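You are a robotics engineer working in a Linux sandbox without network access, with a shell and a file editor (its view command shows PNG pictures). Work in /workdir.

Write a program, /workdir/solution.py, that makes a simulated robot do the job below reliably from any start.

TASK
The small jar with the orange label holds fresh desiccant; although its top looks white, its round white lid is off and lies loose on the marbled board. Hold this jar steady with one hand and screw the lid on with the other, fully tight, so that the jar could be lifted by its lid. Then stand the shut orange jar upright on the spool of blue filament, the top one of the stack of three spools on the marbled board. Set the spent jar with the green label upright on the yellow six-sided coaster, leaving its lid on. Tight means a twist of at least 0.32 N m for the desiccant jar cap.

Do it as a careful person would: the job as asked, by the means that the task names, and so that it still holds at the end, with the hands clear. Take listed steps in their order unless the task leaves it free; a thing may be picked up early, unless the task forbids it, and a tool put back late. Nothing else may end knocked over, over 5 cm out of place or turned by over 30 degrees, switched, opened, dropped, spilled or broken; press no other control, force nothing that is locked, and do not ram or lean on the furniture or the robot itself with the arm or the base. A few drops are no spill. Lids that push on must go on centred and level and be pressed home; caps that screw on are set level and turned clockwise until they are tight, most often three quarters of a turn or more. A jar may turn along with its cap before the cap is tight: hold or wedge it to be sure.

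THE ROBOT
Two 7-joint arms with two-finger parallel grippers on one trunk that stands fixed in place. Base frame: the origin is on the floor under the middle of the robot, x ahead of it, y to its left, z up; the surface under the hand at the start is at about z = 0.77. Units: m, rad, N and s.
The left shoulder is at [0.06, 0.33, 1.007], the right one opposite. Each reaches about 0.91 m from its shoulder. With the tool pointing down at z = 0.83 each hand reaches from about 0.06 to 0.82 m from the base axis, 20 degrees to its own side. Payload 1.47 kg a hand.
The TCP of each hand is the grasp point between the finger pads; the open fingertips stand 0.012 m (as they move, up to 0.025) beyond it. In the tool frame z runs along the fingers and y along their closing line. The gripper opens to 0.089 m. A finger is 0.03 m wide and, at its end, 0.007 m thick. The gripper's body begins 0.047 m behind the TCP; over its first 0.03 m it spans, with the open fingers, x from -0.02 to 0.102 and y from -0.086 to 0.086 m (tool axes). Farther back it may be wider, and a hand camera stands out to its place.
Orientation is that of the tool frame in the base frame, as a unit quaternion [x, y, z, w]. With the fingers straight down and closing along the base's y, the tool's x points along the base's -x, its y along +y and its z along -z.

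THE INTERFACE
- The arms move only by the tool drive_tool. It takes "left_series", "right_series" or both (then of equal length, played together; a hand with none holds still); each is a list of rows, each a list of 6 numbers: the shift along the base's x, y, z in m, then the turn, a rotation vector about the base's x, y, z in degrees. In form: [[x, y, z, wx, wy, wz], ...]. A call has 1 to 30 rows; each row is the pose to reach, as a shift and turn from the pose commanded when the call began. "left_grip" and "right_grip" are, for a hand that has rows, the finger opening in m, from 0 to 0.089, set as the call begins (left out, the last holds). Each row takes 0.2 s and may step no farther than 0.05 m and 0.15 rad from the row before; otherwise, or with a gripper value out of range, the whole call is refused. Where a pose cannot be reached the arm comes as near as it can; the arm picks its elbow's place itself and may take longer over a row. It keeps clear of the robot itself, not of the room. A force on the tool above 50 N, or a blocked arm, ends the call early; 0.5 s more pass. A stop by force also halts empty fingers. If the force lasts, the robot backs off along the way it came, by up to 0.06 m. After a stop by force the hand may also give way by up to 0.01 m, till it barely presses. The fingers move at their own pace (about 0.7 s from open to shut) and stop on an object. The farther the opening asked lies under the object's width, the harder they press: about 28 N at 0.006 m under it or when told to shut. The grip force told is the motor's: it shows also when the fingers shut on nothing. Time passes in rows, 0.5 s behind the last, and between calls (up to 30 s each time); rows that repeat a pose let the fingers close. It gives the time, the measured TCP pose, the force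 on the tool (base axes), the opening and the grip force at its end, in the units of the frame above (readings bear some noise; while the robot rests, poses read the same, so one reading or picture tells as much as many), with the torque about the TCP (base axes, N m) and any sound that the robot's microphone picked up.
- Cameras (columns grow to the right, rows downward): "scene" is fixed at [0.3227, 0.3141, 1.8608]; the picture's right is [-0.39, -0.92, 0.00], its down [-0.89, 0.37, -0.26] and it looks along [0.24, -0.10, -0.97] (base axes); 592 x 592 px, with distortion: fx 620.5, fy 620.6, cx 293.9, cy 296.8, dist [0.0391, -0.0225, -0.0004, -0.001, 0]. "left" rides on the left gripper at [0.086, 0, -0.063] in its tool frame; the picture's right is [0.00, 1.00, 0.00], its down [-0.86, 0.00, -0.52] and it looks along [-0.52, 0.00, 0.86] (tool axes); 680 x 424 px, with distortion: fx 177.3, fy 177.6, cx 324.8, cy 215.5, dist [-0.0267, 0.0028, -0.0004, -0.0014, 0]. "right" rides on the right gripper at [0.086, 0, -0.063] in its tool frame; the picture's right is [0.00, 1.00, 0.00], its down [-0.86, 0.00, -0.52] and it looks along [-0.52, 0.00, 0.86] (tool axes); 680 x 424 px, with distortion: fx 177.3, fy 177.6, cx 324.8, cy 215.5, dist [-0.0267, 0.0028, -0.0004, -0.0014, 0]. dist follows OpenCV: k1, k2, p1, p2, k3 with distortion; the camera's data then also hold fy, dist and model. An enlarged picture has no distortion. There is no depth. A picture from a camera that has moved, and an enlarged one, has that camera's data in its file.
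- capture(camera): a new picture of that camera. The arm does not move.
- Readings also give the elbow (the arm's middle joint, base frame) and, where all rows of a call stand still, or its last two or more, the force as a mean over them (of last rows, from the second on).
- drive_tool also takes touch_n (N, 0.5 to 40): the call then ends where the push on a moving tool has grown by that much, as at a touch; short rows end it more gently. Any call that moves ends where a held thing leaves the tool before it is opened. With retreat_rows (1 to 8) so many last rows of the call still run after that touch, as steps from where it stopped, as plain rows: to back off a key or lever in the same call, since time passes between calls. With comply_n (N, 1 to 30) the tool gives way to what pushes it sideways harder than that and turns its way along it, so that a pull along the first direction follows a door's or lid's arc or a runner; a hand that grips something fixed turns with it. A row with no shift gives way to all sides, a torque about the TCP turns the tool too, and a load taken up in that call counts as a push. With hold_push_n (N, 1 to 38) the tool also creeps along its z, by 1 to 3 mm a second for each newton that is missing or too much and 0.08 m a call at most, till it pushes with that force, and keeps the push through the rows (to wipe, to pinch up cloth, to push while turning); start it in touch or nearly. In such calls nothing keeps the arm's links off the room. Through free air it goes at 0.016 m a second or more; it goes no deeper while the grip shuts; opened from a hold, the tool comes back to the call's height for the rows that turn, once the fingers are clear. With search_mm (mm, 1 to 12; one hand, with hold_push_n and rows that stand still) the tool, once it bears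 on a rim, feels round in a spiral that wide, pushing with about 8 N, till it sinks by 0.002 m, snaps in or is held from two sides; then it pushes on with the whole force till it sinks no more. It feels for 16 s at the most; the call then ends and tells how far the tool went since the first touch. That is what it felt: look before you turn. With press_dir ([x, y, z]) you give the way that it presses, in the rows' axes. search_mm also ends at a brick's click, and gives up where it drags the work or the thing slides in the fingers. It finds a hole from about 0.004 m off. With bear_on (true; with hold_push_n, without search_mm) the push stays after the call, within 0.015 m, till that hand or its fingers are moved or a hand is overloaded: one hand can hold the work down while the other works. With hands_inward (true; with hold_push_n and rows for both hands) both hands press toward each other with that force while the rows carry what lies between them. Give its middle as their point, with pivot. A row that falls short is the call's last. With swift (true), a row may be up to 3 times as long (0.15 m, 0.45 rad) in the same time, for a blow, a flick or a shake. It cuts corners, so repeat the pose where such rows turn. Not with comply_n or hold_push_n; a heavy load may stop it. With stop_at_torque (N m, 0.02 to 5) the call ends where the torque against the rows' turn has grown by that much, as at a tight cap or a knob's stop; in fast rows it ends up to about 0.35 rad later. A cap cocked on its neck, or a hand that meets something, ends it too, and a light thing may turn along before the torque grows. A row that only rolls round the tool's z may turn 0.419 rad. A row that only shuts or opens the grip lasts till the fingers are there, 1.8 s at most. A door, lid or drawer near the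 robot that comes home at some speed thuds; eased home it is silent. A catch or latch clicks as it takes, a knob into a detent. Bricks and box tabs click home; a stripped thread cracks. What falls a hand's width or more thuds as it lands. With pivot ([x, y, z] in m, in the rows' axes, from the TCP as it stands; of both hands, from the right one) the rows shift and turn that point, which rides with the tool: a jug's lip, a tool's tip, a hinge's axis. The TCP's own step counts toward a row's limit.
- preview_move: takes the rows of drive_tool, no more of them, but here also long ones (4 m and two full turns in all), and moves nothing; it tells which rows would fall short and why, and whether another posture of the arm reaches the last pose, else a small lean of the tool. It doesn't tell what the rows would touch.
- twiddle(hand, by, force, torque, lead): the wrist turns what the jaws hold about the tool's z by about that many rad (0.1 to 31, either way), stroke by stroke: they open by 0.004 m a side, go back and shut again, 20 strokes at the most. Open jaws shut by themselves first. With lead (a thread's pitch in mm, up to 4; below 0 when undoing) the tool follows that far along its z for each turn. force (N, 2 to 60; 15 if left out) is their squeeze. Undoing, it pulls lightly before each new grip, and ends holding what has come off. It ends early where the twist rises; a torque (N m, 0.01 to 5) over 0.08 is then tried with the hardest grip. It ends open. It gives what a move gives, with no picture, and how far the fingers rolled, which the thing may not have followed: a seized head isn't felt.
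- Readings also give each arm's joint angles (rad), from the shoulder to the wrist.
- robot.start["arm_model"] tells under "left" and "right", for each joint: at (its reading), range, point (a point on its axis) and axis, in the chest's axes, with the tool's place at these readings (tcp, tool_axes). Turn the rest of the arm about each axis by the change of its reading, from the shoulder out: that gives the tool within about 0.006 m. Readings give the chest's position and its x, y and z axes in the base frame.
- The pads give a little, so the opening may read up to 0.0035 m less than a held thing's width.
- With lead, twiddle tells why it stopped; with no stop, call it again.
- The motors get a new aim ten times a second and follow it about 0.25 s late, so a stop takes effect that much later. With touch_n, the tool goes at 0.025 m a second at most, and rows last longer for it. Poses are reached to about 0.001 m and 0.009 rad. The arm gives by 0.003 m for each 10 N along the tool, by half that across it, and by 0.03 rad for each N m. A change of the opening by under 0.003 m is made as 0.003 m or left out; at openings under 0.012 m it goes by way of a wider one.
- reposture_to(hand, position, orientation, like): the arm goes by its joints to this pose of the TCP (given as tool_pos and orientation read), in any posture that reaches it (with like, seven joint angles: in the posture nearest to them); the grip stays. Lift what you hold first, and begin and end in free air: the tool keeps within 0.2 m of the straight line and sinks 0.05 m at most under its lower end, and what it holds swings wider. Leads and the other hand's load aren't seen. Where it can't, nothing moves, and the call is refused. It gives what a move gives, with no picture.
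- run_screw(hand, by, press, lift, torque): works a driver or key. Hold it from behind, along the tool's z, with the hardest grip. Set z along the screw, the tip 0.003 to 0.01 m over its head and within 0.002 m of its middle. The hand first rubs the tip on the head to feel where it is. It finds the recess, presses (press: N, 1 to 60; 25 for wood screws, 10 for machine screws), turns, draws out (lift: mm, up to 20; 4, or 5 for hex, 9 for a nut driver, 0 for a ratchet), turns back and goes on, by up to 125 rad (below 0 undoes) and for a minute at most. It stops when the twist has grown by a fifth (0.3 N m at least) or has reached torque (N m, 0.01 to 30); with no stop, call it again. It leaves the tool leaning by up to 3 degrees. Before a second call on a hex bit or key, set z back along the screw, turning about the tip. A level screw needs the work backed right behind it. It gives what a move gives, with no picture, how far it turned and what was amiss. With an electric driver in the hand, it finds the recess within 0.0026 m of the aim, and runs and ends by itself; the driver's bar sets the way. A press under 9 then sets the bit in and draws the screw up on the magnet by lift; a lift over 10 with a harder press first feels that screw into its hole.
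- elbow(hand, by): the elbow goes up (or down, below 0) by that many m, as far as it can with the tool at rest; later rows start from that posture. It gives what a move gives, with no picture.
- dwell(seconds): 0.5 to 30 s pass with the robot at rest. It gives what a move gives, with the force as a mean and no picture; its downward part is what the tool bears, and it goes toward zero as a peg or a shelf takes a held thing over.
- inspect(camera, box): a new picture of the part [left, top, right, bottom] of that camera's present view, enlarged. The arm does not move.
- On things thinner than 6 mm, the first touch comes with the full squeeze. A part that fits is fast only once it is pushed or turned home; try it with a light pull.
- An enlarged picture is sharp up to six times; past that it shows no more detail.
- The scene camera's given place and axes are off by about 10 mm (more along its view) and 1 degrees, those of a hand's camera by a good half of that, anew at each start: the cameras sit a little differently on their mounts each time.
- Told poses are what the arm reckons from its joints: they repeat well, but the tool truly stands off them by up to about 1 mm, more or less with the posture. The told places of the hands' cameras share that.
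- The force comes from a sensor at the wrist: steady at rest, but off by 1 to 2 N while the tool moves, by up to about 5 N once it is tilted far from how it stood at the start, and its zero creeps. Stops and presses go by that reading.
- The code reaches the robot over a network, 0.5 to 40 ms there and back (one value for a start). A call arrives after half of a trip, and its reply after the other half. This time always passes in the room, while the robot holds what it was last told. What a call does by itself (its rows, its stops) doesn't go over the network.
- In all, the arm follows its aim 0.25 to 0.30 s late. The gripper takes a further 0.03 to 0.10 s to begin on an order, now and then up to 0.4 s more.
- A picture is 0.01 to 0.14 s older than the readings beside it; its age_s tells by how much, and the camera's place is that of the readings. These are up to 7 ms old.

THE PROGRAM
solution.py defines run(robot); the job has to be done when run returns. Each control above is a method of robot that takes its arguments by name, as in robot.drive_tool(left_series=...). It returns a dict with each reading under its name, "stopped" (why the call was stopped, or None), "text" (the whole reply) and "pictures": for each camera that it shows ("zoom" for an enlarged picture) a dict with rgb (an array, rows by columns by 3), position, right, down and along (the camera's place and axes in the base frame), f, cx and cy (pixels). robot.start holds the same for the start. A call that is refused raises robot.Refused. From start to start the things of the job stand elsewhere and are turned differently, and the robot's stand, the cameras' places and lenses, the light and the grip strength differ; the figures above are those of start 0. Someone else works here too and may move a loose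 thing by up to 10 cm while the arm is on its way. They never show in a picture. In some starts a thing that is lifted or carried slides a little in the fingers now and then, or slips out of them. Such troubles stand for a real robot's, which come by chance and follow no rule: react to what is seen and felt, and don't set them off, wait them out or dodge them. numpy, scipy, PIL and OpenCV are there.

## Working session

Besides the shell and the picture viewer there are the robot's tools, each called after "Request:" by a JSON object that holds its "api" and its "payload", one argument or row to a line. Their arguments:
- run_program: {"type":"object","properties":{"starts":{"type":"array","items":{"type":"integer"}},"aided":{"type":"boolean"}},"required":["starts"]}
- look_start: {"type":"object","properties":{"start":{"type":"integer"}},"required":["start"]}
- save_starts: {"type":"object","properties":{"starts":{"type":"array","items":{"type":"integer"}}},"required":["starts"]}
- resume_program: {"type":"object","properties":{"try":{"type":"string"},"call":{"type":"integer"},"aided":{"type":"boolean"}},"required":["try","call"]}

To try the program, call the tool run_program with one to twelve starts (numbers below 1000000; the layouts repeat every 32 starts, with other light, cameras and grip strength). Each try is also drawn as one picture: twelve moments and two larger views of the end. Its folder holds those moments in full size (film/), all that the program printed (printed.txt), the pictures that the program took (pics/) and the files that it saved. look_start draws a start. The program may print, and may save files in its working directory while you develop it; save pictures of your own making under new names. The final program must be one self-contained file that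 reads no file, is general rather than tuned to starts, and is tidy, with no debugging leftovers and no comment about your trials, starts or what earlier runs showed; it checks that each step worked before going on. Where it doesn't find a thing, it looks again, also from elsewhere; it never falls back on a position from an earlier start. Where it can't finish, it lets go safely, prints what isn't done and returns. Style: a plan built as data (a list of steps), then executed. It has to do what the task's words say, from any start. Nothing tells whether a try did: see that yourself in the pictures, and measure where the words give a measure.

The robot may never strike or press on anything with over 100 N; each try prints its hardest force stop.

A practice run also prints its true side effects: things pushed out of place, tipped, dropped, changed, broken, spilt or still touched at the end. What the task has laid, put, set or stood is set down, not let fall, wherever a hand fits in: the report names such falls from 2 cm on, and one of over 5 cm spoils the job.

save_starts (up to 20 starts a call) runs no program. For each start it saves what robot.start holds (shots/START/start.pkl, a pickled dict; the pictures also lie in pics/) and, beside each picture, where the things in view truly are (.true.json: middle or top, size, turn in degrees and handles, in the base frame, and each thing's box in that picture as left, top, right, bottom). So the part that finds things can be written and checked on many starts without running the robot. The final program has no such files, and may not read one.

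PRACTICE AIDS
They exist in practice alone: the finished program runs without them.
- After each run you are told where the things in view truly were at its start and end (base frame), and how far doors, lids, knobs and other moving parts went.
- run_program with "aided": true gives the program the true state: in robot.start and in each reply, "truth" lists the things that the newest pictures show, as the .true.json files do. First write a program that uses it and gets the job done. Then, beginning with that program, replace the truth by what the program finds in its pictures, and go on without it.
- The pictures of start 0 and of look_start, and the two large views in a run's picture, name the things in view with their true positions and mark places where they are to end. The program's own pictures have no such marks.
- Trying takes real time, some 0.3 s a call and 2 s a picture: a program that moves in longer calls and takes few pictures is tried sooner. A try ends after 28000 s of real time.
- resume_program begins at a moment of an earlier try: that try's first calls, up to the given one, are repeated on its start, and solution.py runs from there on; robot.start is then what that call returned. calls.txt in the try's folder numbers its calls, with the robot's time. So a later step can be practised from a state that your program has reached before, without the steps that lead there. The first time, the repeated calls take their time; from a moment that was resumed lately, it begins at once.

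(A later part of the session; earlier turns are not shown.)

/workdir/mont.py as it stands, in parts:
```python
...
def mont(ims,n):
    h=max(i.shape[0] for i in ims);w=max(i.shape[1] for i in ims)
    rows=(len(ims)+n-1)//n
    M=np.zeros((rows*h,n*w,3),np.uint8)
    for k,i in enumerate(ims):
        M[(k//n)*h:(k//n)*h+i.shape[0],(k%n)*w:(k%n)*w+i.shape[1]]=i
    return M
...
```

```bash
cd /workdir && cat dev/e8.py && ls runs/010_start5 && cat runs/010_start5/printed.txt | head -60
```

```text
def run(robot):
    b=Bot(robot); data=[]; known={}
    def upd(r):
        t=r['truth']
        if isinstance(t,dict): t=t['things']
        jars=[x for x in t if x['name']=='desiccant jar']
        for x in t:
            if x['name']=='hexagon coaster': known['coaster']=x
            if x['name']=='filament spool' and x['centre'][2]<1.1: known['spool']=x
            if x['name']=='desiccant jar':
                if 'green' in known and 'orange' in known:
                    k=min(('green','orange'),key=lambda k:np.linalg.norm(np.array(known[k]['centre'])-x['centre'])+0.002*abs(known[k]['yaw']-x['yaw']))
                else: k='green' if x['yaw']==-90 else 'orange'
                known[k]=x
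        for x in t:
            if x['name']=='desiccant jar cap' and np.linalg.norm(np.array(x['centre'])-known['green']['centre'])>0.04: known['lid']=x
    def shot(tag,zooms=()):
        r=robot.capture(camera='left'); upd(r); pic=r['pictures']['left']
        data.append(dict(tag=tag,pic=pic,pose=(b.last['left_tool_pos'],b.last['left_orientation']),w=b.last['left_gripper_width'],truth=dict(known)))
        for k in zooms:
            P=np.array(known[k]['centre']); P[2]=known[k]['foot_top_z'][1]-0.006
            rad=(0.13 if k=='spool' else 0.06)*pic['f']/((P-pic['position'])@pic['along'])
            u=project(pic,P)[0]
            box=[int(np.clip(u[0]-rad,0,680)),int(np.clip(u[1]-rad,0,424)),int(np.clip(u[0]+rad,0,680)),int(np.clip(u[1]+rad,0,424))]
            z=robot.inspect(camera='left',box=box)['pictures']['zoom']
            data.append(dict(tag=tag+':'+k,pic=z,pose=data[-1]['pose'],w=data[-1]['w'],truth=dict(known)))
    def mv(p,R,**k): return b.move('left',p,R,verbose=False,**k)
    upd(robot.start)
    for i,(p,y,t) in enumerate([([0.42,0.38,1.08],0,0),([0.44,0.36,1.0],0,20),([0.42,0.40,1.0],-90,0),([0.42,0.36,1.0],-170,0),([0.42,0.36,0.98],-90,25)]):
        mv(p,tool_rot(y,t)); shot('survey%d'%i)
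    s=np.array(known['spool']['centre'])
    mv([0.5,0.38,1.08],tool_rot(0,20)); mv([s[0]-0.15,s[1],1.12],tool_rot(0,25)); shot('spool',['spool'])
    mv([0.5,0.38,1.08],tool_rot(0,0))
    c=known['coaster']['centre']; mv([c[0],c[1],0.93],tool_rot(0)); shot('coaster',['coaster'])
    for k,z,yaw in (('lid',0.8095,0),('orange',0.83,0),('green',0.83,0)):
        for it in range(3):
            c=np.array(known[k]['centre'])
            others=[np.array(known[o]['centre'])-c for o in ('lid','orange','green') if o!=k]
            d=min(others,key=lambda v:np.hypot(*v[:2])); yaw=(np.degrees(np.arctan2(d[1],d[0]))+150)%180-150
            R=tool_rot(yaw)
            mv([c[0],c[1],0.92],R,grip=0.08); shot(k+'hover',[k] if it==0 else [])
            if np.linalg.norm(known[k]['centre']-c)<0.003: break
        mv([c[0],c[1],z],R,step=0.02); b.last=robot.drive_tool(left_series=[[0]*6],left_grip=0.03)
        def rel(tag):
            shot(k+tag); p,Rr=b.pose('left'); x=known[k]
            print(k,tag,'t',b.last['t'],np.round((x['centre']-p)*1000),'tilt',x['tilt'],'w',b.last['left_gripper_width'],b.last['stopped'] or '')
            return b.last['left_gripper_width']>0.05
        ok=rel('grip')
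        for tag,q in (('up1',[0,0,0.015]),('up2',[0,0,0.09]),('side',[0.03,0.12,0.09]),('high',[0.0,0,0.22]),('down',[0,0,0.015])):
            if not ok: break
            mv(np.array([c[0],c[1],z])+q,R,step=0.025); ok=rel(tag)
        if ok: mv([c[0],c[1],z-0.01],R,step=0.004,touch_n=3)
        b.last=robot.drive_tool(left_series=[[0]*6],left_grip=0.08)
        p,_=b.pose('left'); mv([p[0],p[1],max(0.93,p[2])],R)
        if not ok: shot(k+'lost'); print(known[k])
    pickle.dump(data,open('data.pkl','wb'))
calls.txt
data.pkl
film
film.png
pics
printed.txt
solution.py
lid grip t 18.2 [ -46. -207. -132.] tilt 0 w 0.03 
{'name': 'desiccant jar cap', 'centre': [0.39, 0.2, 0.792], 'size': [0.058, 0.058, 0.012], 'yaw': -90.0, 'tilt': 0, 'foot_top_z': [0.786, 0.798]}
orange grip t 22.9 [ -19. -100. -110.] tilt 0 w 0.0295 
{'name': 'desiccant jar', 'centre': [0.415, 0.302, 0.815], 'size': [0.058, 0.055, 0.059], 'yaw': 70.0, 'tilt': 0, 'foot_top_z': [0.786, 0.845]}
green grip t 27.6 [  66.   21. -112.] tilt 0 w 0.0305 
{'name': 'desiccant jar', 'centre': [0.5, 0.42, 0.815], 'size': [0.058, 0.055, 0.059], 'yaw': -90.0, 'tilt': 0, 'foot_top_z': [0.786, 0.845]}
```

```bash
cd /workdir && cat runs/010_start5/calls.txt | cut -c1-300 | head -40; python3 - <<'E'
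import pickle,numpy as np
np.set_printoptions(precision=3,suppress=True,linewidth=200)
for i in range(32):
    S=pickle.load(open(f'shots/{i}/start.pkl','rb'))
    print(i,S['left_tool_pos'],S['left_joint angles'],S['left_elbow'],'|',S['right_tool_pos'],S['right_joint angles'])
print(S.keys()); print(S['arm_model']['left']['range'])
E
```

```text
1 1.8 s drive_tool
2 1.8 s capture
3 3.0 s drive_tool
4 3.0 s capture
5 5.3 s drive_tool
6 5.3 s capture
7 6.1 s drive_tool
8 6.1 s capture
9 6.9 s drive_tool
10 6.9 s capture
11 9.1 s drive_tool
12 10.6 s drive_tool
13 10.6 s capture
14 10.7 s inspect
15 12.2 s drive_tool
16 14.2 s drive_tool
17 14.2 s capture
18 14.2 s inspect
19 16.2 s drive_tool
20 16.2 s capture
21 16.3 s inspect
22 17.0 s drive_tool
23 18.2 s drive_tool
24 18.2 s capture
25 19.4 s drive_tool
26 20.1 s drive_tool
27 20.1 s capture
28 20.9 s drive_tool
29 20.9 s capture
30 21.0 s inspect
31 21.7 s drive_tool
32 22.9 s drive_tool
33 22.9 s capture
34 24.1 s drive_tool
35 24.8 s drive_tool
36 24.8 s capture
37 25.6 s drive_tool
38 25.6 s capture
39 25.7 s inspect
40 26.4 s drive_tool
0 [0.401, 0.527, 1.2087] [-0.846, -0.185, 0.269, 1.525, 0.051, 1.792, 2.571] [0.068, 0.318, 1.304] | [0.3912, 0.0187, 1.1539] [0.71, 0.059, 0.106, 1.433, -0.007, 1.649, -2.325]
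1 [0.4212, 0.5149, 1.1727] [-1.361, -0.264, 0.721, 1.641, 0.175, 1.698, 2.506] [0.0861, 0.2851, 1.3001] | [0.3179, 0.0366, 1.1974] [0.885, -0.002, 0.073, 1.374, 0.0, 1.772, -2.185]
2 [0.255, 0.3863, 1.2361] [-1.127, -0.792, 0.316, 1.805, 0.258, 2.093, 2.367] [0.0, 0.166, 1.248] | [0.3918, 0.008, 1.1592] [0.695, 0.04, 0.103, 1.44, -0.003, 1.663, -2.342]
3 [0.3264, 0.4354, 1.232] [-0.906, -0.511, 0.304, 1.7, 0.157, 1.929, 2.559] [0.0111, 0.2419, 1.287] | [0.3206, 0.0081, 1.2346] [0.846, -0.009, 0.068, 1.26, 0.0, 1.89, -2.227]
4 [0.3232, 0.4107, 1.1784] [-1.096, -0.702, 0.429, 1.944, 0.283, 1.841, 2.461] [0.01, 0.1842, 1.2619] | [0.3175, 0.0433, 1.2138] [0.817, 0.049, 0.159, 1.26, -0.009, 1.833, -2.168]
5 [0.2674, 0.2857, 1.2117] [0.998, -0.812, -0.316, 1.904, -0.253, 2.012, -2.477] [-0.0231, 0.489, 1.245] | [0.385, 0.0697, 1.1274] [0.822, 0.162, 0.075, 1.381, -0.012, 1.599, -2.244]
6 [0.3298, 0.3634, 1.1805] [-1.037, -0.744, 0.469, 1.937, 0.328, 1.876, 2.564] [-0.0029, 0.1769, 1.2539] | [0.3913, 0.0167, 1.1275] [0.737, 0.028, 0.073, 1.546, -0.002, 1.567, -2.332]
7 [0.3889, 0.4868, 1.2327] [-0.88, -0.25, 0.333, 1.503, 0.086, 1.874, 2.611] [0.058, 0.2999, 1.3031] | [0.3917, 0.0099, 1.1536] [0.726, 0.037, 0.075, 1.461, -0.003, 1.644, -2.34]
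8 [0.2545, 0.3866, 1.2548] [-1.052, -0.733, 0.291, 1.721, 0.227, 2.121, 2.428] [-0.0049, 0.1849, 1.2591] | [0.3192, 0.0257, 1.2004] [0.853, -0.026, 0.086, 1.391, 0.002, 1.777, -2.203]
9 [0.3679, 0.4403, 1.1712] [-0.925, -0.492, 0.386, 1.869, 0.182, 1.731, 2.59] [0.0179, 0.242, 1.288] | [0.3165, 0.0539, 1.1706] [0.909, 0.009, 0.073, 1.443, -0.002, 1.691, -2.157]
10 [0.3526, 0.5259, 1.171] [-0.974, -0.38, 0.279, 1.81, 0.105, 1.7, 2.442] [0.0369, 0.271, 1.2981] | [0.3205, 0.004, 1.2258] [0.806, -0.042, 0.098, 1.326, 0.003, 1.854, -2.236]
11 [0.2598, 0.3827, 1.2106] [-0.867, -0.792, 0.25, 1.922, 0.194, 1.99, 2.529] [-0.0419, 0.1901, 1.2489] | [0.3897, 0.0403, 1.1275] [0.782, 0.087, 0.066, 1.477, -0.007, 1.578, -2.293]
12 [0.3815, 0.5079, 1.2085] [-1.306, -0.337, 0.588, 1.604, 0.19, 1.817, 2.443] [0.074, 0.269, 1.2981] | [0.3189, 0.027, 1.2122] [0.873, -0.003, 0.07, 1.328, 0.002, 1.817, -2.199]
13 [0.2958, 0.4447, 1.1655] [-1.0, -0.702, 0.298, 2.026, 0.195, 1.792, 2.416] [-0.0079, 0.1948, 1.2628] | [0.3918, 0.0037, 1.1497] [0.717, 0.016, 0.073, 1.496, -0.002, 1.628, -2.351]
14 [0.2661, 0.2875, 1.2209] [1.276, -0.871, -0.389, 1.852, -0.342, 2.098, -2.3] [0.0228, 0.52, 1.233] | [0.3207, -0.0002, 1.241] [0.841, -0.017, 0.061, 1.25, 0.002, 1.909, -2.239]
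15 [0.2558, 0.3861, 1.237] [-1.061, -0.777, 0.298, 1.805, 0.237, 2.077, 2.414] [-0.0092, 0.174, 1.2511] | [0.3184, 0.0352, 1.2104] [0.88, 0.017, 0.077, 1.307, -0.002, 1.815, -2.185]
16 [0.2709, 0.2832, 1.2401] [1.243, -0.799, -0.386, 1.763, -0.321, 2.115, -2.346] [0.0219, 0.5031, 1.2461] | [0.3182, 0.0376, 1.1767] [0.859, -0.03, 0.098, 1.468, 0.003, 1.703, -2.185]
17 [0.4016, 0.4416, 1.1914] [-1.309, -0.454, 0.679, 1.696, 0.286, 1.799, 2.525] [0.068, 0.233, 1.288] | [0.3182, 0.0358, 1.1956] [0.855, -0.005, 0.101, 1.381, 0.0, 1.766, -2.187]
18 [0.3411, 0.4119, 1.2421] [-0.977, -0.499, 0.4, 1.634, 0.204, 1.965, 2.599] [0.022, 0.2379, 1.2869] | [0.3163, 0.0526, 1.1727] [0.909, 0.007, 0.072, 1.438, 0.0, 1.696, -2.159]
19 [0.2897, 0.4484, 1.19] [-1.054, -0.681, 0.302, 1.934, 0.195, 1.859, 2.381] [0.0021, 0.1959, 1.2662] | [0.3179, 0.0415, 1.1862] [0.89, -0.005, 0.073, 1.412, 0.0, 1.735, -2.176]
20 [0.3234, 0.4216, 1.1946] [-1.012, -0.632, 0.375, 1.876, 0.227, 1.855, 2.503] [0.0049, 0.2059, 1.2721] | [0.3165, 0.0496, 1.1595] [0.902, -0.017, 0.073, 1.506, 0.002, 1.653, -2.166]
21 [0.3342, 0.3887, 1.2408] [-1.15, -0.602, 0.487, 1.662, 0.297, 2.007, 2.529] [0.03, 0.2029, 1.2751] | [0.3174, 0.0443, 1.1496] [0.89, -0.042, 0.075, 1.562, 0.003, 1.62, -2.175]
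22 [0.3047, 0.3843, 1.2043] [-1.131, -0.759, 0.426, 1.874, 0.311, 1.962, 2.45] [0.0091, 0.1699, 1.2529] | [0.3198, 0.0062, 1.2362] [0.817, -0.012, 0.094, 1.258, 0.002, 1.895, -2.231]
23 [0.3061, 0.4378, 1.168] [-0.757, -0.649, 0.195, 2.011, 0.12, 1.768, 2.562] [-0.032, 0.229, 1.2719] | [0.3205, 0.0016, 1.2275] [0.805, -0.045, 0.096, 1.325, 0.003, 1.861, -2.239]
24 [0.3259, 0.4417, 1.1816] [-1.011, -0.609, 0.358, 1.911, 0.208, 1.805, 2.477] [0.008, 0.2118, 1.275] | [0.3862, 0.0625, 1.1277] [0.813, 0.143, 0.073, 1.405, -0.01, 1.593, -2.258]
25 [0.2592, 0.2935, 1.2467] [1.262, -0.827, -0.37, 1.745, -0.326, 2.162, -2.323] [0.023, 0.51, 1.2409] | [0.3198, 0.0091, 1.244] [0.848, 0.017, 0.072, 1.199, -0.002, 1.927, -2.229]
26 [0.3999, 0.4485, 1.2037] [-1.316, -0.428, 0.674, 1.646, 0.271, 1.826, 2.525] [0.0698, 0.24, 1.2911] | [0.3915, 0.0108, 1.1279] [0.733, 0.014, 0.068, 1.564, 0.0, 1.564, -2.34]
27 [0.4359, 0.4534, 1.1914] [-1.253, -0.286, 0.737, 1.592, 0.195, 1.761, 2.641] [0.0791, 0.276, 1.299] | [0.3904, 0.024, 1.1553] [0.709, 0.072, 0.119, 1.414, -0.009, 1.656, -2.318]
28 [0.3468, 0.4599, 1.1564] [-1.161, -0.592, 0.464, 1.953, 0.257, 1.723, 2.417] [0.032, 0.2071, 1.2759] | [0.3158, 0.0542, 1.2081] [0.916, 0.07, 0.073, 1.253, -0.005, 1.819, -2.154]
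29 [0.3477, 0.5131, 1.1626] [-0.979, -0.433, 0.29, 1.873, 0.12, 1.684, 2.443] [0.0299, 0.258, 1.2941] | [0.3915, 0.0119, 1.1642] [0.733, 0.054, 0.072, 1.408, -0.003, 1.679, -2.337]
30 [0.3451, 0.3893, 1.2553] [-0.979, -0.49, 0.438, 1.573, 0.223, 2.011, 2.649] [0.0249, 0.238, 1.288] | [0.3151, 0.0557, 1.1787] [0.913, 0.023, 0.077, 1.401, -0.002, 1.717, -2.154]
31 [0.2701, 0.2833, 1.246] [1.244, -0.784, -0.384, 1.735, -0.318, 2.131, -2.347] [0.0241, 0.4999, 1.2492] | [0.3199, 0.02, 1.2055] [0.824, -0.033, 0.105, 1.381, 0.003, 1.792, -2.211]
dict_keys(['stopped', 'text', 't', 'left_tool_pos', 'left_orientation', 'left_wrist_force', 'left_ft_torque', 'left_gripper_width', 'left_finger_force', 'left_joint angles', 'left_elbow', 'right_tool_pos', 'right_orientation', 'right_wrist_force', 'right_ft_torque', 'right_gripper_width', 'right_finger_force', 'right_joint angles', 'right_elbow', 'chest position', 'chest axes', 'pictures', 'arm_model'])
[[-3.05433, 3.05433], [-2.02458, 2.05949], [-3.05433, 3.05433], [-0.05236, 3.15905], [-3.05433, 3.05433], [-1.65806, 3.10669], [-3.05433, 3.05433]]
```

```bash
cd /workdir && cat mont.py && python3 - <<'E'
import pickle,numpy as np,cv2
from mont import mont
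from PIL import Image
D=pickle.load(open('runs/010_start1/data.pkl','rb'))
print([d['tag'] for d in D])
print(D[0]['truth'])
ims=[d['pic']['rgb'] for d in D if d['tag'] in('survey0','survey1','survey2','survey4','spool','spool:spool')]
m=mont(ims,2)
print(type(m))
(Image.fromarray(m) if isinstance(m,np.ndarray) else m).save('m0.png')
E
```

```text
import pickle,numpy as np,cv2,sys
def mont(ims,n):
    h=max(i.shape[0] for i in ims);w=max(i.shape[1] for i in ims)
    rows=(len(ims)+n-1)//n
    M=np.zeros((rows*h,n*w,3),np.uint8)
    for k,i in enumerate(ims):
        M[(k//n)*h:(k//n)*h+i.shape[0],(k%n)*w:(k%n)*w+i.shape[1]]=i
    return M
if __name__=='__main__':
    ims=[pickle.load(open(f'shots/{i}/start.pkl','rb'))['pictures']['scene']['rgb'] for i in range(6)]
    cv2.imwrite('m0.png',mont(ims,3)[...,::-1])
    ims=[pickle.load(open(f'shots/{i}/start.pkl','rb'))['pictures'][c]['rgb'] for i in range(3) for c in ['left','right']]
    cv2.imwrite('m1.png',mont(ims,2)[...,::-1])
['survey0', 'survey1', 'survey2', 'survey3', 'survey4', 'spool', 'spool:spool', 'coaster', 'coaster:coaster', 'lidhover', 'lidhover:lid', 'lidgrip', 'lidup1', 'lidup2', 'lidside', 'lidhigh', 'liddown', 'orangehover', 'orangehover:orange', 'orangegrip', 'orangeup1', 'orangeup2', 'orangeside', 'orangehigh', 'orangedown', 'greenhover', 'greenhover:green', 'greengrip', 'greenup1', 'greenup2', 'greenside', 'greenhigh', 'greendown']
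{'orange': {'name': 'desiccant jar', 'centre': [0.37, 0.282, 0.815], 'size': [0.058, 0.055, 0.059], 'yaw': -114.0, 'tilt': 0, 'foot_top_z': [0.786, 0.845]}, 'spool': {'name': 'filament spool', 'centre': [0.815, 0.377, 0.885], 'size': [0.2, 0.197, 0.066], 'yaw': -50.0, 'tilt': 0, 'foot_top_z': [0.852, 0.918]}, 'green': {'name': 'desiccant jar', 'centre': [0.5, 0.42, 0.815], 'size': [0.058, 0.055, 0.059], 'yaw': -90.0, 'tilt': 0, 'foot_top_z': [0.786, 0.845]}, 'coaster': {'name': 'hexagon coaster', 'centre': [0.481, 0.591, 0.789], 'size': [0.09, 0.09, 0.007], 'yaw': -140.0, 'tilt': 0, 'foot_top_z': [0.786, 0.793]}, 'lid': {'name': 'desiccant jar cap', 'centre': [0.39, 0.2, 0.792], 'size': [0.058, 0.058, 0.012], 'yaw': -90.0, 'tilt': 0, 'foot_top_z': [0.786, 0.798]}}
<class 'numpy.ndarray'>
```

View /workdir/m0.png

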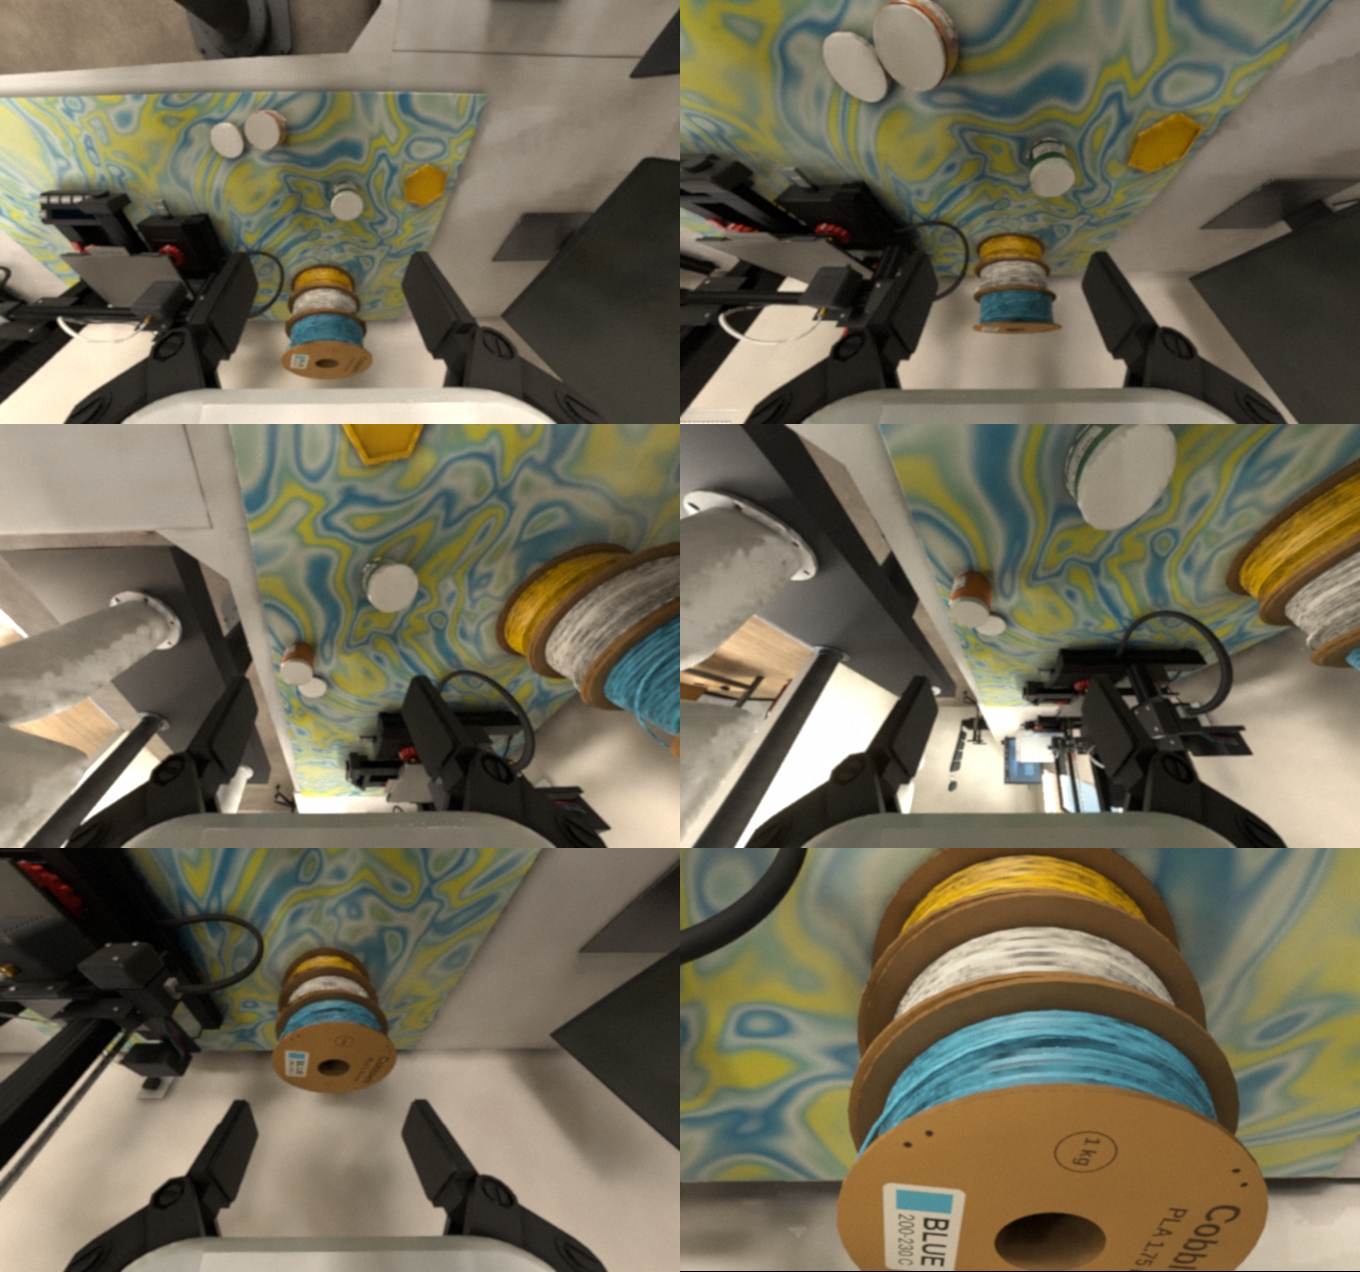

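```bash
cd /workdir && python3 - <<'E'
import pickle,numpy as np,cv2
from mont import mont
from PIL import Image
ims=[]
for s in (2,6):
    D=pickle.load(open(f'runs/010_start{s}/data.pkl','rb'))
    ims+=[d['pic']['rgb'] for d in D if d['tag'] in('lidhover:lid','orangehover:orange','greenhover:green','coaster:coaster')]
Image.fromarray(mont([cv2.resize(i,None,fx=.6,fy=.6) for i in ims],4)).save('m0.png')
print({k:(v if k!='rgb' else v.shape) for k,v in D[0]['pic'].items()})
print({k:(v if k!='rgb' else v.shape) for k,v in D[6]['pic'].items()})
E
```

```text
{'position': array([0.3343, 0.3796, 1.1436]), 'right': array([ 1.0e-04,  1.0e+00, -3.3e-03]), 'down': array([0.8577, 0.0016, 0.5141]), 'along': array([ 0.5141, -0.0028, -0.8577]), 'f': 177.3, 'cx': 324.8, 'cy': 215.5, 'fy': 177.6, 'dist': array([-0.0267,  0.0028, -0.0004, -0.0014,  0.    ]), 'model': 'radial', 'age_s': 0.024, 'rgb': (424, 680, 3)}
{'position': array([0.5608, 0.3816, 1.1415]), 'right': array([-0.0035,  1.    , -0.0023]), 'down': array([0.5583, 0.0039, 0.8296]), 'along': array([ 0.8296,  0.0015, -0.5583]), 'f': 604.0, 'cx': 357.6, 'cy': 380.6, 'age_s': 0.045, 'rgb': (423, 680, 3)}
```

View /workdir/m0.png

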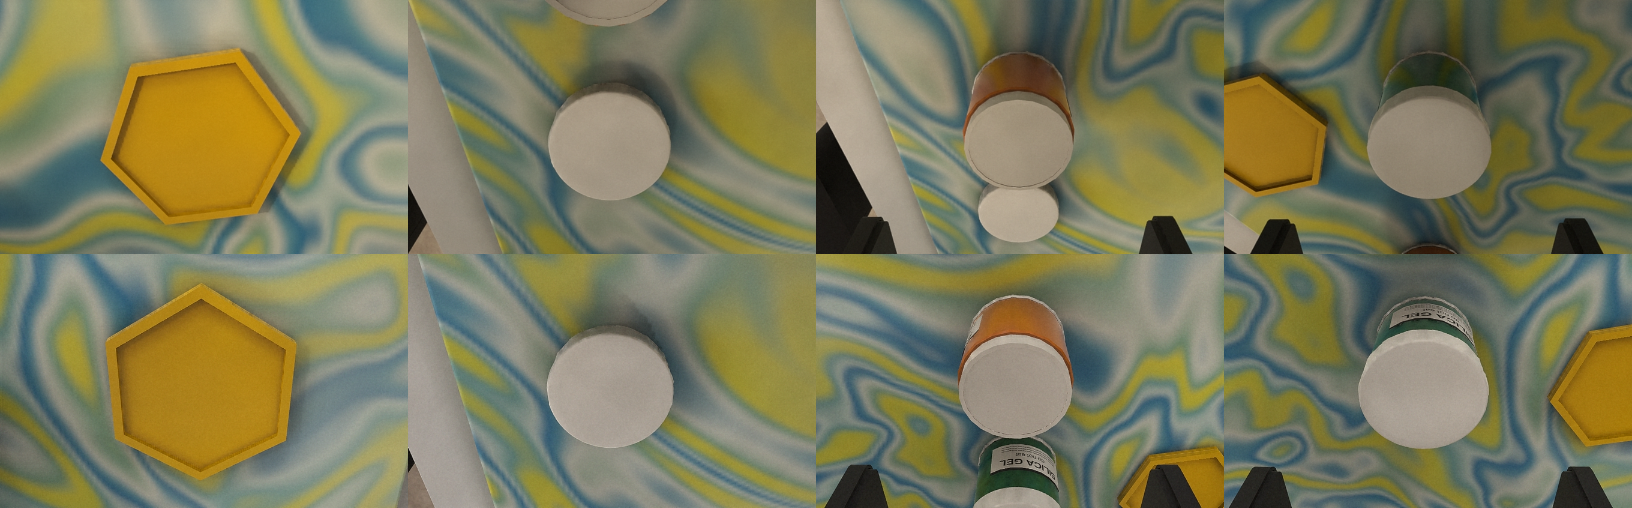

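```bash
mkdir -p /workdir/src && cd /workdir && cat > dev/cal_test.py <<'E'
import pickle,numpy as np,cv2,time,itertools
from scipy.spatial.transform import Rotation as Rot
from scipy.optimize import least_squares
np.set_printoptions(precision=2,suppress=True,linewidth=200)
class View:
    def __init__(s,pic,mount=np.zeros(6)):
        s.pic=pic; s.rgb=pic['rgb']
        axes=np.column_stack([pic['right'],pic['down'],pic['along']])
        u,_,vt=np.linalg.svd(axes); axes=u@vt
        s.origin=pic['position']+axes@mount[:3]
        s.axes=axes@Rot.from_rotvec(mount[3:]).as_matrix()
    def pixels(s,P):
        c=(np.asarray(P)-s.origin)@s.axes
        z=np.maximum(c[...,2],1e-6); x=np.clip(c[...,0]/z,-3,3); y=np.clip(c[...,1]/z,-3,3)
        k1,k2,p1,p2,k3=s.pic.get('dist',np.zeros(5))
        r2=x*x+y*y; f=1+r2*(k1+r2*(k2+r2*k3))
        u=s.pic['cx']+s.pic['f']*(x*f+2*p1*x*y+p2*(r2+2*x*x))
        v=s.pic['cy']+s.pic.get('fy',s.pic['f'])*(y*f+p1*(r2+2*y*y)+2*p2*x*y)
        return u,v,c[...,2]>0.01
    def sample(s,P):
        u,v,ok=s.pixels(P); h,w=s.rgb.shape[:2]
        ok=ok&(u>=0)&(u<=w-1)&(v>=0)&(v<=h-1)
        return cv2.remap(s.rgb,u.astype(np.float32),v.astype(np.float32),cv2.INTER_LINEAR).astype(np.float32),ok
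def grid(lo,hi,z,res):
    x,y=np.meshgrid(np.arange(lo[0],hi[0],res),np.arange(lo[1],hi[1],res),indexing='ij')
    return np.dstack([x,y,np.full(x.shape,z)])
def calibrate(pics,mount,z,reach,res=0.001):
    G=grid((0.2,0.0),(0.75,0.7),z,res)
    views=[View(p,mount) for p in pics]; maps=[]
    for v in views:
        rgb,ok=v.sample(G)
        L=np.log(rgb+8); f=L[...,0]-L[...,2]
        chroma=(rgb.max(2)-rgb.min(2))/(rgb.max(2)+1)
        steep=(v.origin[2]-z)/np.linalg.norm(G-v.origin,axis=2)>0.6
        maps.append((f,ok&steep&(rgb.max(2)>45)))
    h=22; m=int(reach/res); pairs=[]
    for a,b in itertools.combinations(range(len(pics)),2):
        (fa,oa),(fb,ob)=maps[a],maps[b]
        for i in range(h+m,G.shape[0]-h-m,28):
            for j in range(h+m,G.shape[1]-h-m,28):
                w=np.s_[i-h:i+h+1,j-h:j+h+1]
                if not(oa[w].all() and ob[w].all()) or fa[w].std()<0.12: continue
                s=cv2.matchTemplate(fb[i-h-m:i+h+m+1,j-h-m:j+h+m+1],fa[w],cv2.TM_CCOEFF_NORMED)
                p,q=np.unravel_index(s.argmax(),s.shape)
                if s[p,q]<0.9 or min(p,q)<1 or max(p,q)>2*m-1: continue
                t=s[p-1:p+2,q-1:q+2]
                g=np.array([t[2,1]-t[0,1],t[1,2]-t[1,0]])/2
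                x=(t[2,2]+t[0,0]-t[0,2]-t[2,0])/4
                H=np.array([[t[2,1]+t[0,1]-2*t[1,1],x],[x,t[1,2]+t[1,0]-2*t[1,1]]])
                if np.linalg.eigvalsh(H).max()>-0.002: continue
                d=np.array([p-m,q-m])-np.linalg.solve(H,g)
                A=G[i,j]; B=A+np.r_[d*res,0]
                pairs.append((a,b,*((A-views[a].origin)@views[a].axes),*((B-views[b].origin)@views[b].axes)))
    pairs=np.array(pairs); ia,ib=pairs[:,0].astype(int),pairs[:,1].astype(int)
    def res_(x):
        vs=[View(p,x[:6]) for p in pics]
        O=np.array([v.origin for v in vs]); A=np.array([v.axes for v in vs])
        def hit(i,r):
            d=np.einsum('nij,nj->ni',A[i],r); return O[i,:2]+d[:,:2]*((x[6]-O[i,2])/d[:,2])[:,None]
        return np.r_[(hit(ia,pairs[:,2:5])-hit(ib,pairs[:,5:8])).ravel()*1000,x[:3]*10,x[3:6]*10]
    r=least_squares(res_,np.r_[mount,z],loss='cauchy',f_scale=0.5,x_scale=0.001)
    return r.x[:6],r.x[6],len(pairs),np.median(np.abs(r.fun))
if __name__=='__main__':
  out={}
  for s in (1,2,3,6,7):
    D=pickle.load(open(f'runs/010_start{s}/data.pkl','rb'))
    for sel in ((0,1,2,3,4),(0,2,3),(1,2,3)):
        pics=[D[i]['pic'] for i in sel]; t=time.time()
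        m,z=np.zeros(6),0.78
        for reach in (0.025,0.006):
            m,z,n,e=calibrate(pics,m,z,reach)
        print(s,sel,m[:3]*1000,np.degrees(m[3:]),round(z*1000,1),n,round(e,2),round(time.time()-t,1))
        if len(sel)==5: out[s]=(m,z)
  pickle.dump(out,open('dev/cal.pkl','wb'))
E
python3 dev/cal_test.py
```

```text
1 (0, 1, 2, 3, 4) [-2.52  2.46  5.65] [-0.43  0.01  0.07] 784.1 606 0.27 1.9
1 (0, 2, 3) [-0.97  6.95 -2.05] [-0.45 -0.42  0.64] 792.4 252 0.24 0.9
1 (1, 2, 3) [-2.28  2.47  5.46] [-0.53 -0.1   0.17] 785.6 188 0.14 1.0
2 (0, 1, 2, 3, 4) [ 1.61 -6.14 -4.34] [-0.04 -0.1   0.2 ] 785.7 718 0.44 1.9
2 (0, 2, 3) [ 5.61 -8.91  2.  ] [ 0.08 -1.16  1.75] 777.9 323 0.31 1.1
2 (1, 2, 3) [ 3.34  1.19 -7.11] [ 0.02 -0.81  0.97] 802.5 214 0.22 0.9
3 (0, 1, 2, 3, 4) [3.83 7.22 3.59] [-0.25 -0.23  0.13] 783.0 691 0.31 1.7
3 (0, 2, 3) [  4.36  46.43 -61.71] [-0.2  -0.37  0.3 ] 857.4 301 0.32 0.9
3 (1, 2, 3) [3.8  4.82 4.48] [-0.33 -0.14 -0.01] 778.3 211 0.27 0.8
6 (0, 1, 2, 3, 4) [ 2.3  -3.26  1.72] [ 0.   -0.15  0.05] 784.5 758 0.31 1.8
6 (0, 2, 3) [   0.89 -319.67  528.25] [ 0.07  0.62 -1.43] 171.7 318 0.21 1.0
6 (1, 2, 3) [ 2.97  0.15 -0.07] [ 0.09 -0.45  0.35] 791.3 221 0.18 0.9
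7 (0, 1, 2, 3, 4) [ 5.06  3.16 -3.89] [0.07 0.13 0.23] 785.4 740 0.24 1.8
7 (0, 2, 3) [   3.84 -104.69  175.79] [ 0.14  0.57 -0.62] 575.7 307 0.18 1.0
7 (1, 2, 3) [ 5.47  4.51 -4.66] [ 0.08 -0.05  0.38] 788.5 222 0.14 0.9
```

```bash
cd /workdir && cat > dev/find_test.py <<'E'
import sys; sys.path.insert(0,'dev')
from cal_test import *
CAL=pickle.load(open('dev/cal.pkl','rb'))
def sample(view,img,P):
    u,v,ok=view.pixels(P); h,w=img.shape[:2]
    ok=ok&(u>=0)&(u<=w-1)&(v>=0)&(v<=h-1)
    sh=u.shape
    return cv2.remap(img,u.reshape(-1,sh[-1]).astype(np.float32),v.reshape(-1,sh[-1]).astype(np.float32),cv2.INTER_LINEAR).reshape(sh+img.shape[2:]),ok
def whiteness(view):
    return np.log(view.rgb.min(2).astype(np.float32)+10)
def cap_score(views,C,r,top,h,d,n=24):
    th=np.arange(n)*2*np.pi/n; U=np.c_[np.cos(th),np.sin(th)]
    tot=np.zeros(len(C)); cnt=np.zeros(len(C))
    for v in views:
        F=whiteness(v)
        facing=(v.origin[:2]-C)@U.T>r
        def ring(rr,z): return sample(v,F,np.dstack([C[:,None]+rr*U,z+np.zeros(facing.shape)]))
        inner,ok1=ring(r-d,top); mid,_=ring(r*0.45,top); outer,ok2=ring(r+d,top-h*facing)
        level=mid.mean(1,keepdims=True)
        ok=ok1&ok2
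        e=np.tanh((level-outer)/0.25)-np.tanh(np.abs(inner-level)/0.25)-np.tanh(np.abs(mid-level)/0.25)
        steep=(v.origin[2]-top)/np.hypot(np.linalg.norm(C-v.origin[:2],axis=1),v.origin[2]-top)
        w=(ok.all(1))*(steep>0.55)
        tot+=w*e.mean(1); cnt+=w
    return tot/np.maximum(cnt,1.5 if len(views)>1 else 1)
def peaks(C,s,k=3,sep=0.03):
    s=s.copy(); out=[]
    for _ in range(k):
        i=s.argmax(); out.append((C[i],s[i])); s[np.linalg.norm(C-C[i],axis=1)<sep]=-9
    return out
if __name__=='__main__':
  for s in (1,2,3,6,7):
    D=pickle.load(open(f'runs/010_start{s}/data.pkl','rb')); m,z=CAL[s]
    views=[View(D[i]['pic'],m) for i in (0,1,2,3,4)]; T=D[4]['truth']
    C=grid((0.22,0.05),(0.7,0.7),0,0.004)[...,:2].reshape(-1,2)
    t=time.time()
    for name,key,r,top,h in (('lid','lid',0.029,0.012,0.012),('neck','orange',0.026,0.059,0.01),('shut','green',0.029,0.062,0.012)):
        sc=cap_score(views,C,r,z+top,h,0.004)
        out=[]
        for c,v in peaks(C,sc,4):
            C2=c+grid((-0.004,-0.004),(0.0041,0.0041),0,0.001)[...,:2].reshape(-1,2)
            s2=cap_score(views,C2,r,z+top,h,0.002); c=C2[s2.argmax()]
            k=min(('lid','orange','green','coaster'),key=lambda k:np.linalg.norm(T[k]['centre'][:2]-c))
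            out.append('%s%s %.2f/%.2f'%(k,np.round((c-T[k]['centre'][:2])*1000),v,s2.max()))
        print(s,name,' | '.join(out))
    print(time.time()-t)
E
python3 dev/find_test.py
```

```text
1 lid lid[ 0. -1.] 0.61/0.49 | green[167. -27.] 0.21/0.11 | coaster[  4. 102.] 0.21/0.17 | coaster[-111.  101.] 0.20/0.13
1 neck green[-3.  0.] 0.58/0.31 | orange[ 0. -1.] 0.35/0.29 | green[ 175. -177.] 0.18/0.15 | coaster[143.  60.] 0.13/0.09
1 shut green[-1.  0.] 0.77/0.68 | green[ 176. -180.] 0.16/0.13 | coaster[140.  62.] 0.13/0.10 | coaster[ 1. 62.] 0.13/0.09
2.563896656036377
2 lid lid[-1. -2.] 0.61/0.60 | coaster[-40. 218.] 0.17/0.14 | coaster[100. 220.] 0.15/0.13 | coaster[ -4. 215.] 0.15/0.12
2 neck green[-4.  0.] 0.67/0.36 | orange[-1. -2.] 0.56/0.52 | green[ 156. -185.] 0.14/0.10 | green[194. 228.] 0.13/0.08
2 shut green[-1. -2.] 0.81/0.76 | orange[-4. -5.] 0.28/0.18 | green[ 156. -188.] 0.15/0.12 | green[188. 227.] 0.12/0.08
2.5309720039367676
3 lid lid[0. 0.] 0.83/0.79 | coaster[-72. 143.] 0.20/0.16 | coaster[251. 146.] 0.17/0.13 | coaster[ 42. 144.] 0.14/0.12
3 neck orange[1. 0.] 0.70/0.65 | green[-3.  2.] 0.53/0.33 | coaster[203. 105.] 0.17/0.14 | coaster[240. 138.] 0.12/0.06
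3 shut green[1. 0.] 0.81/0.77 | orange[-3. -4.] 0.43/0.35 | coaster[198. 105.] 0.17/0.14 | coaster[237. 139.] 0.10/0.06
2.2500662803649902
6 lid lid[ 0. -2.] 0.80/0.75 | coaster[-120.  132.] 0.17/0.15 | coaster[ 16. 136.] 0.13/0.11 | coaster[-53. 132.] 0.12/0.10
6 neck orange[ 0. -2.] 0.78/0.75 | green[-4.  0.] 0.55/0.33 | coaster[180.  94.] 0.11/0.07 | coaster[ 6. 96.] 0.10/0.07
6 shut green[0. 0.] 0.84/0.80 | orange[-1. -6.] 0.41/0.28 | coaster[176.  94.] 0.11/0.08 | coaster[17. 97.] 0.10/0.06
2.3343708515167236
7 lid lid[ 1. -1.] 0.80/0.76 | green[ 5. 12.] 0.09/0.05 | orange[-83.  41.] 0.08/0.05 | orange[-105.  123.] 0.08/0.04
7 neck orange[0. 0.] 0.70/0.67 | green[-2. -3.] 0.66/0.39 | coaster[-121.   69.] 0.16/0.14 | orange[-95. 114.] 0.15/0.10
7 shut green[0. 0.] 0.89/0.86 | orange[-1. -5.] 0.38/0.29 | orange[-79. 108.] 0.17/0.13 | coaster[-119.   75.] 0.17/0.14
2.173588752746582
```

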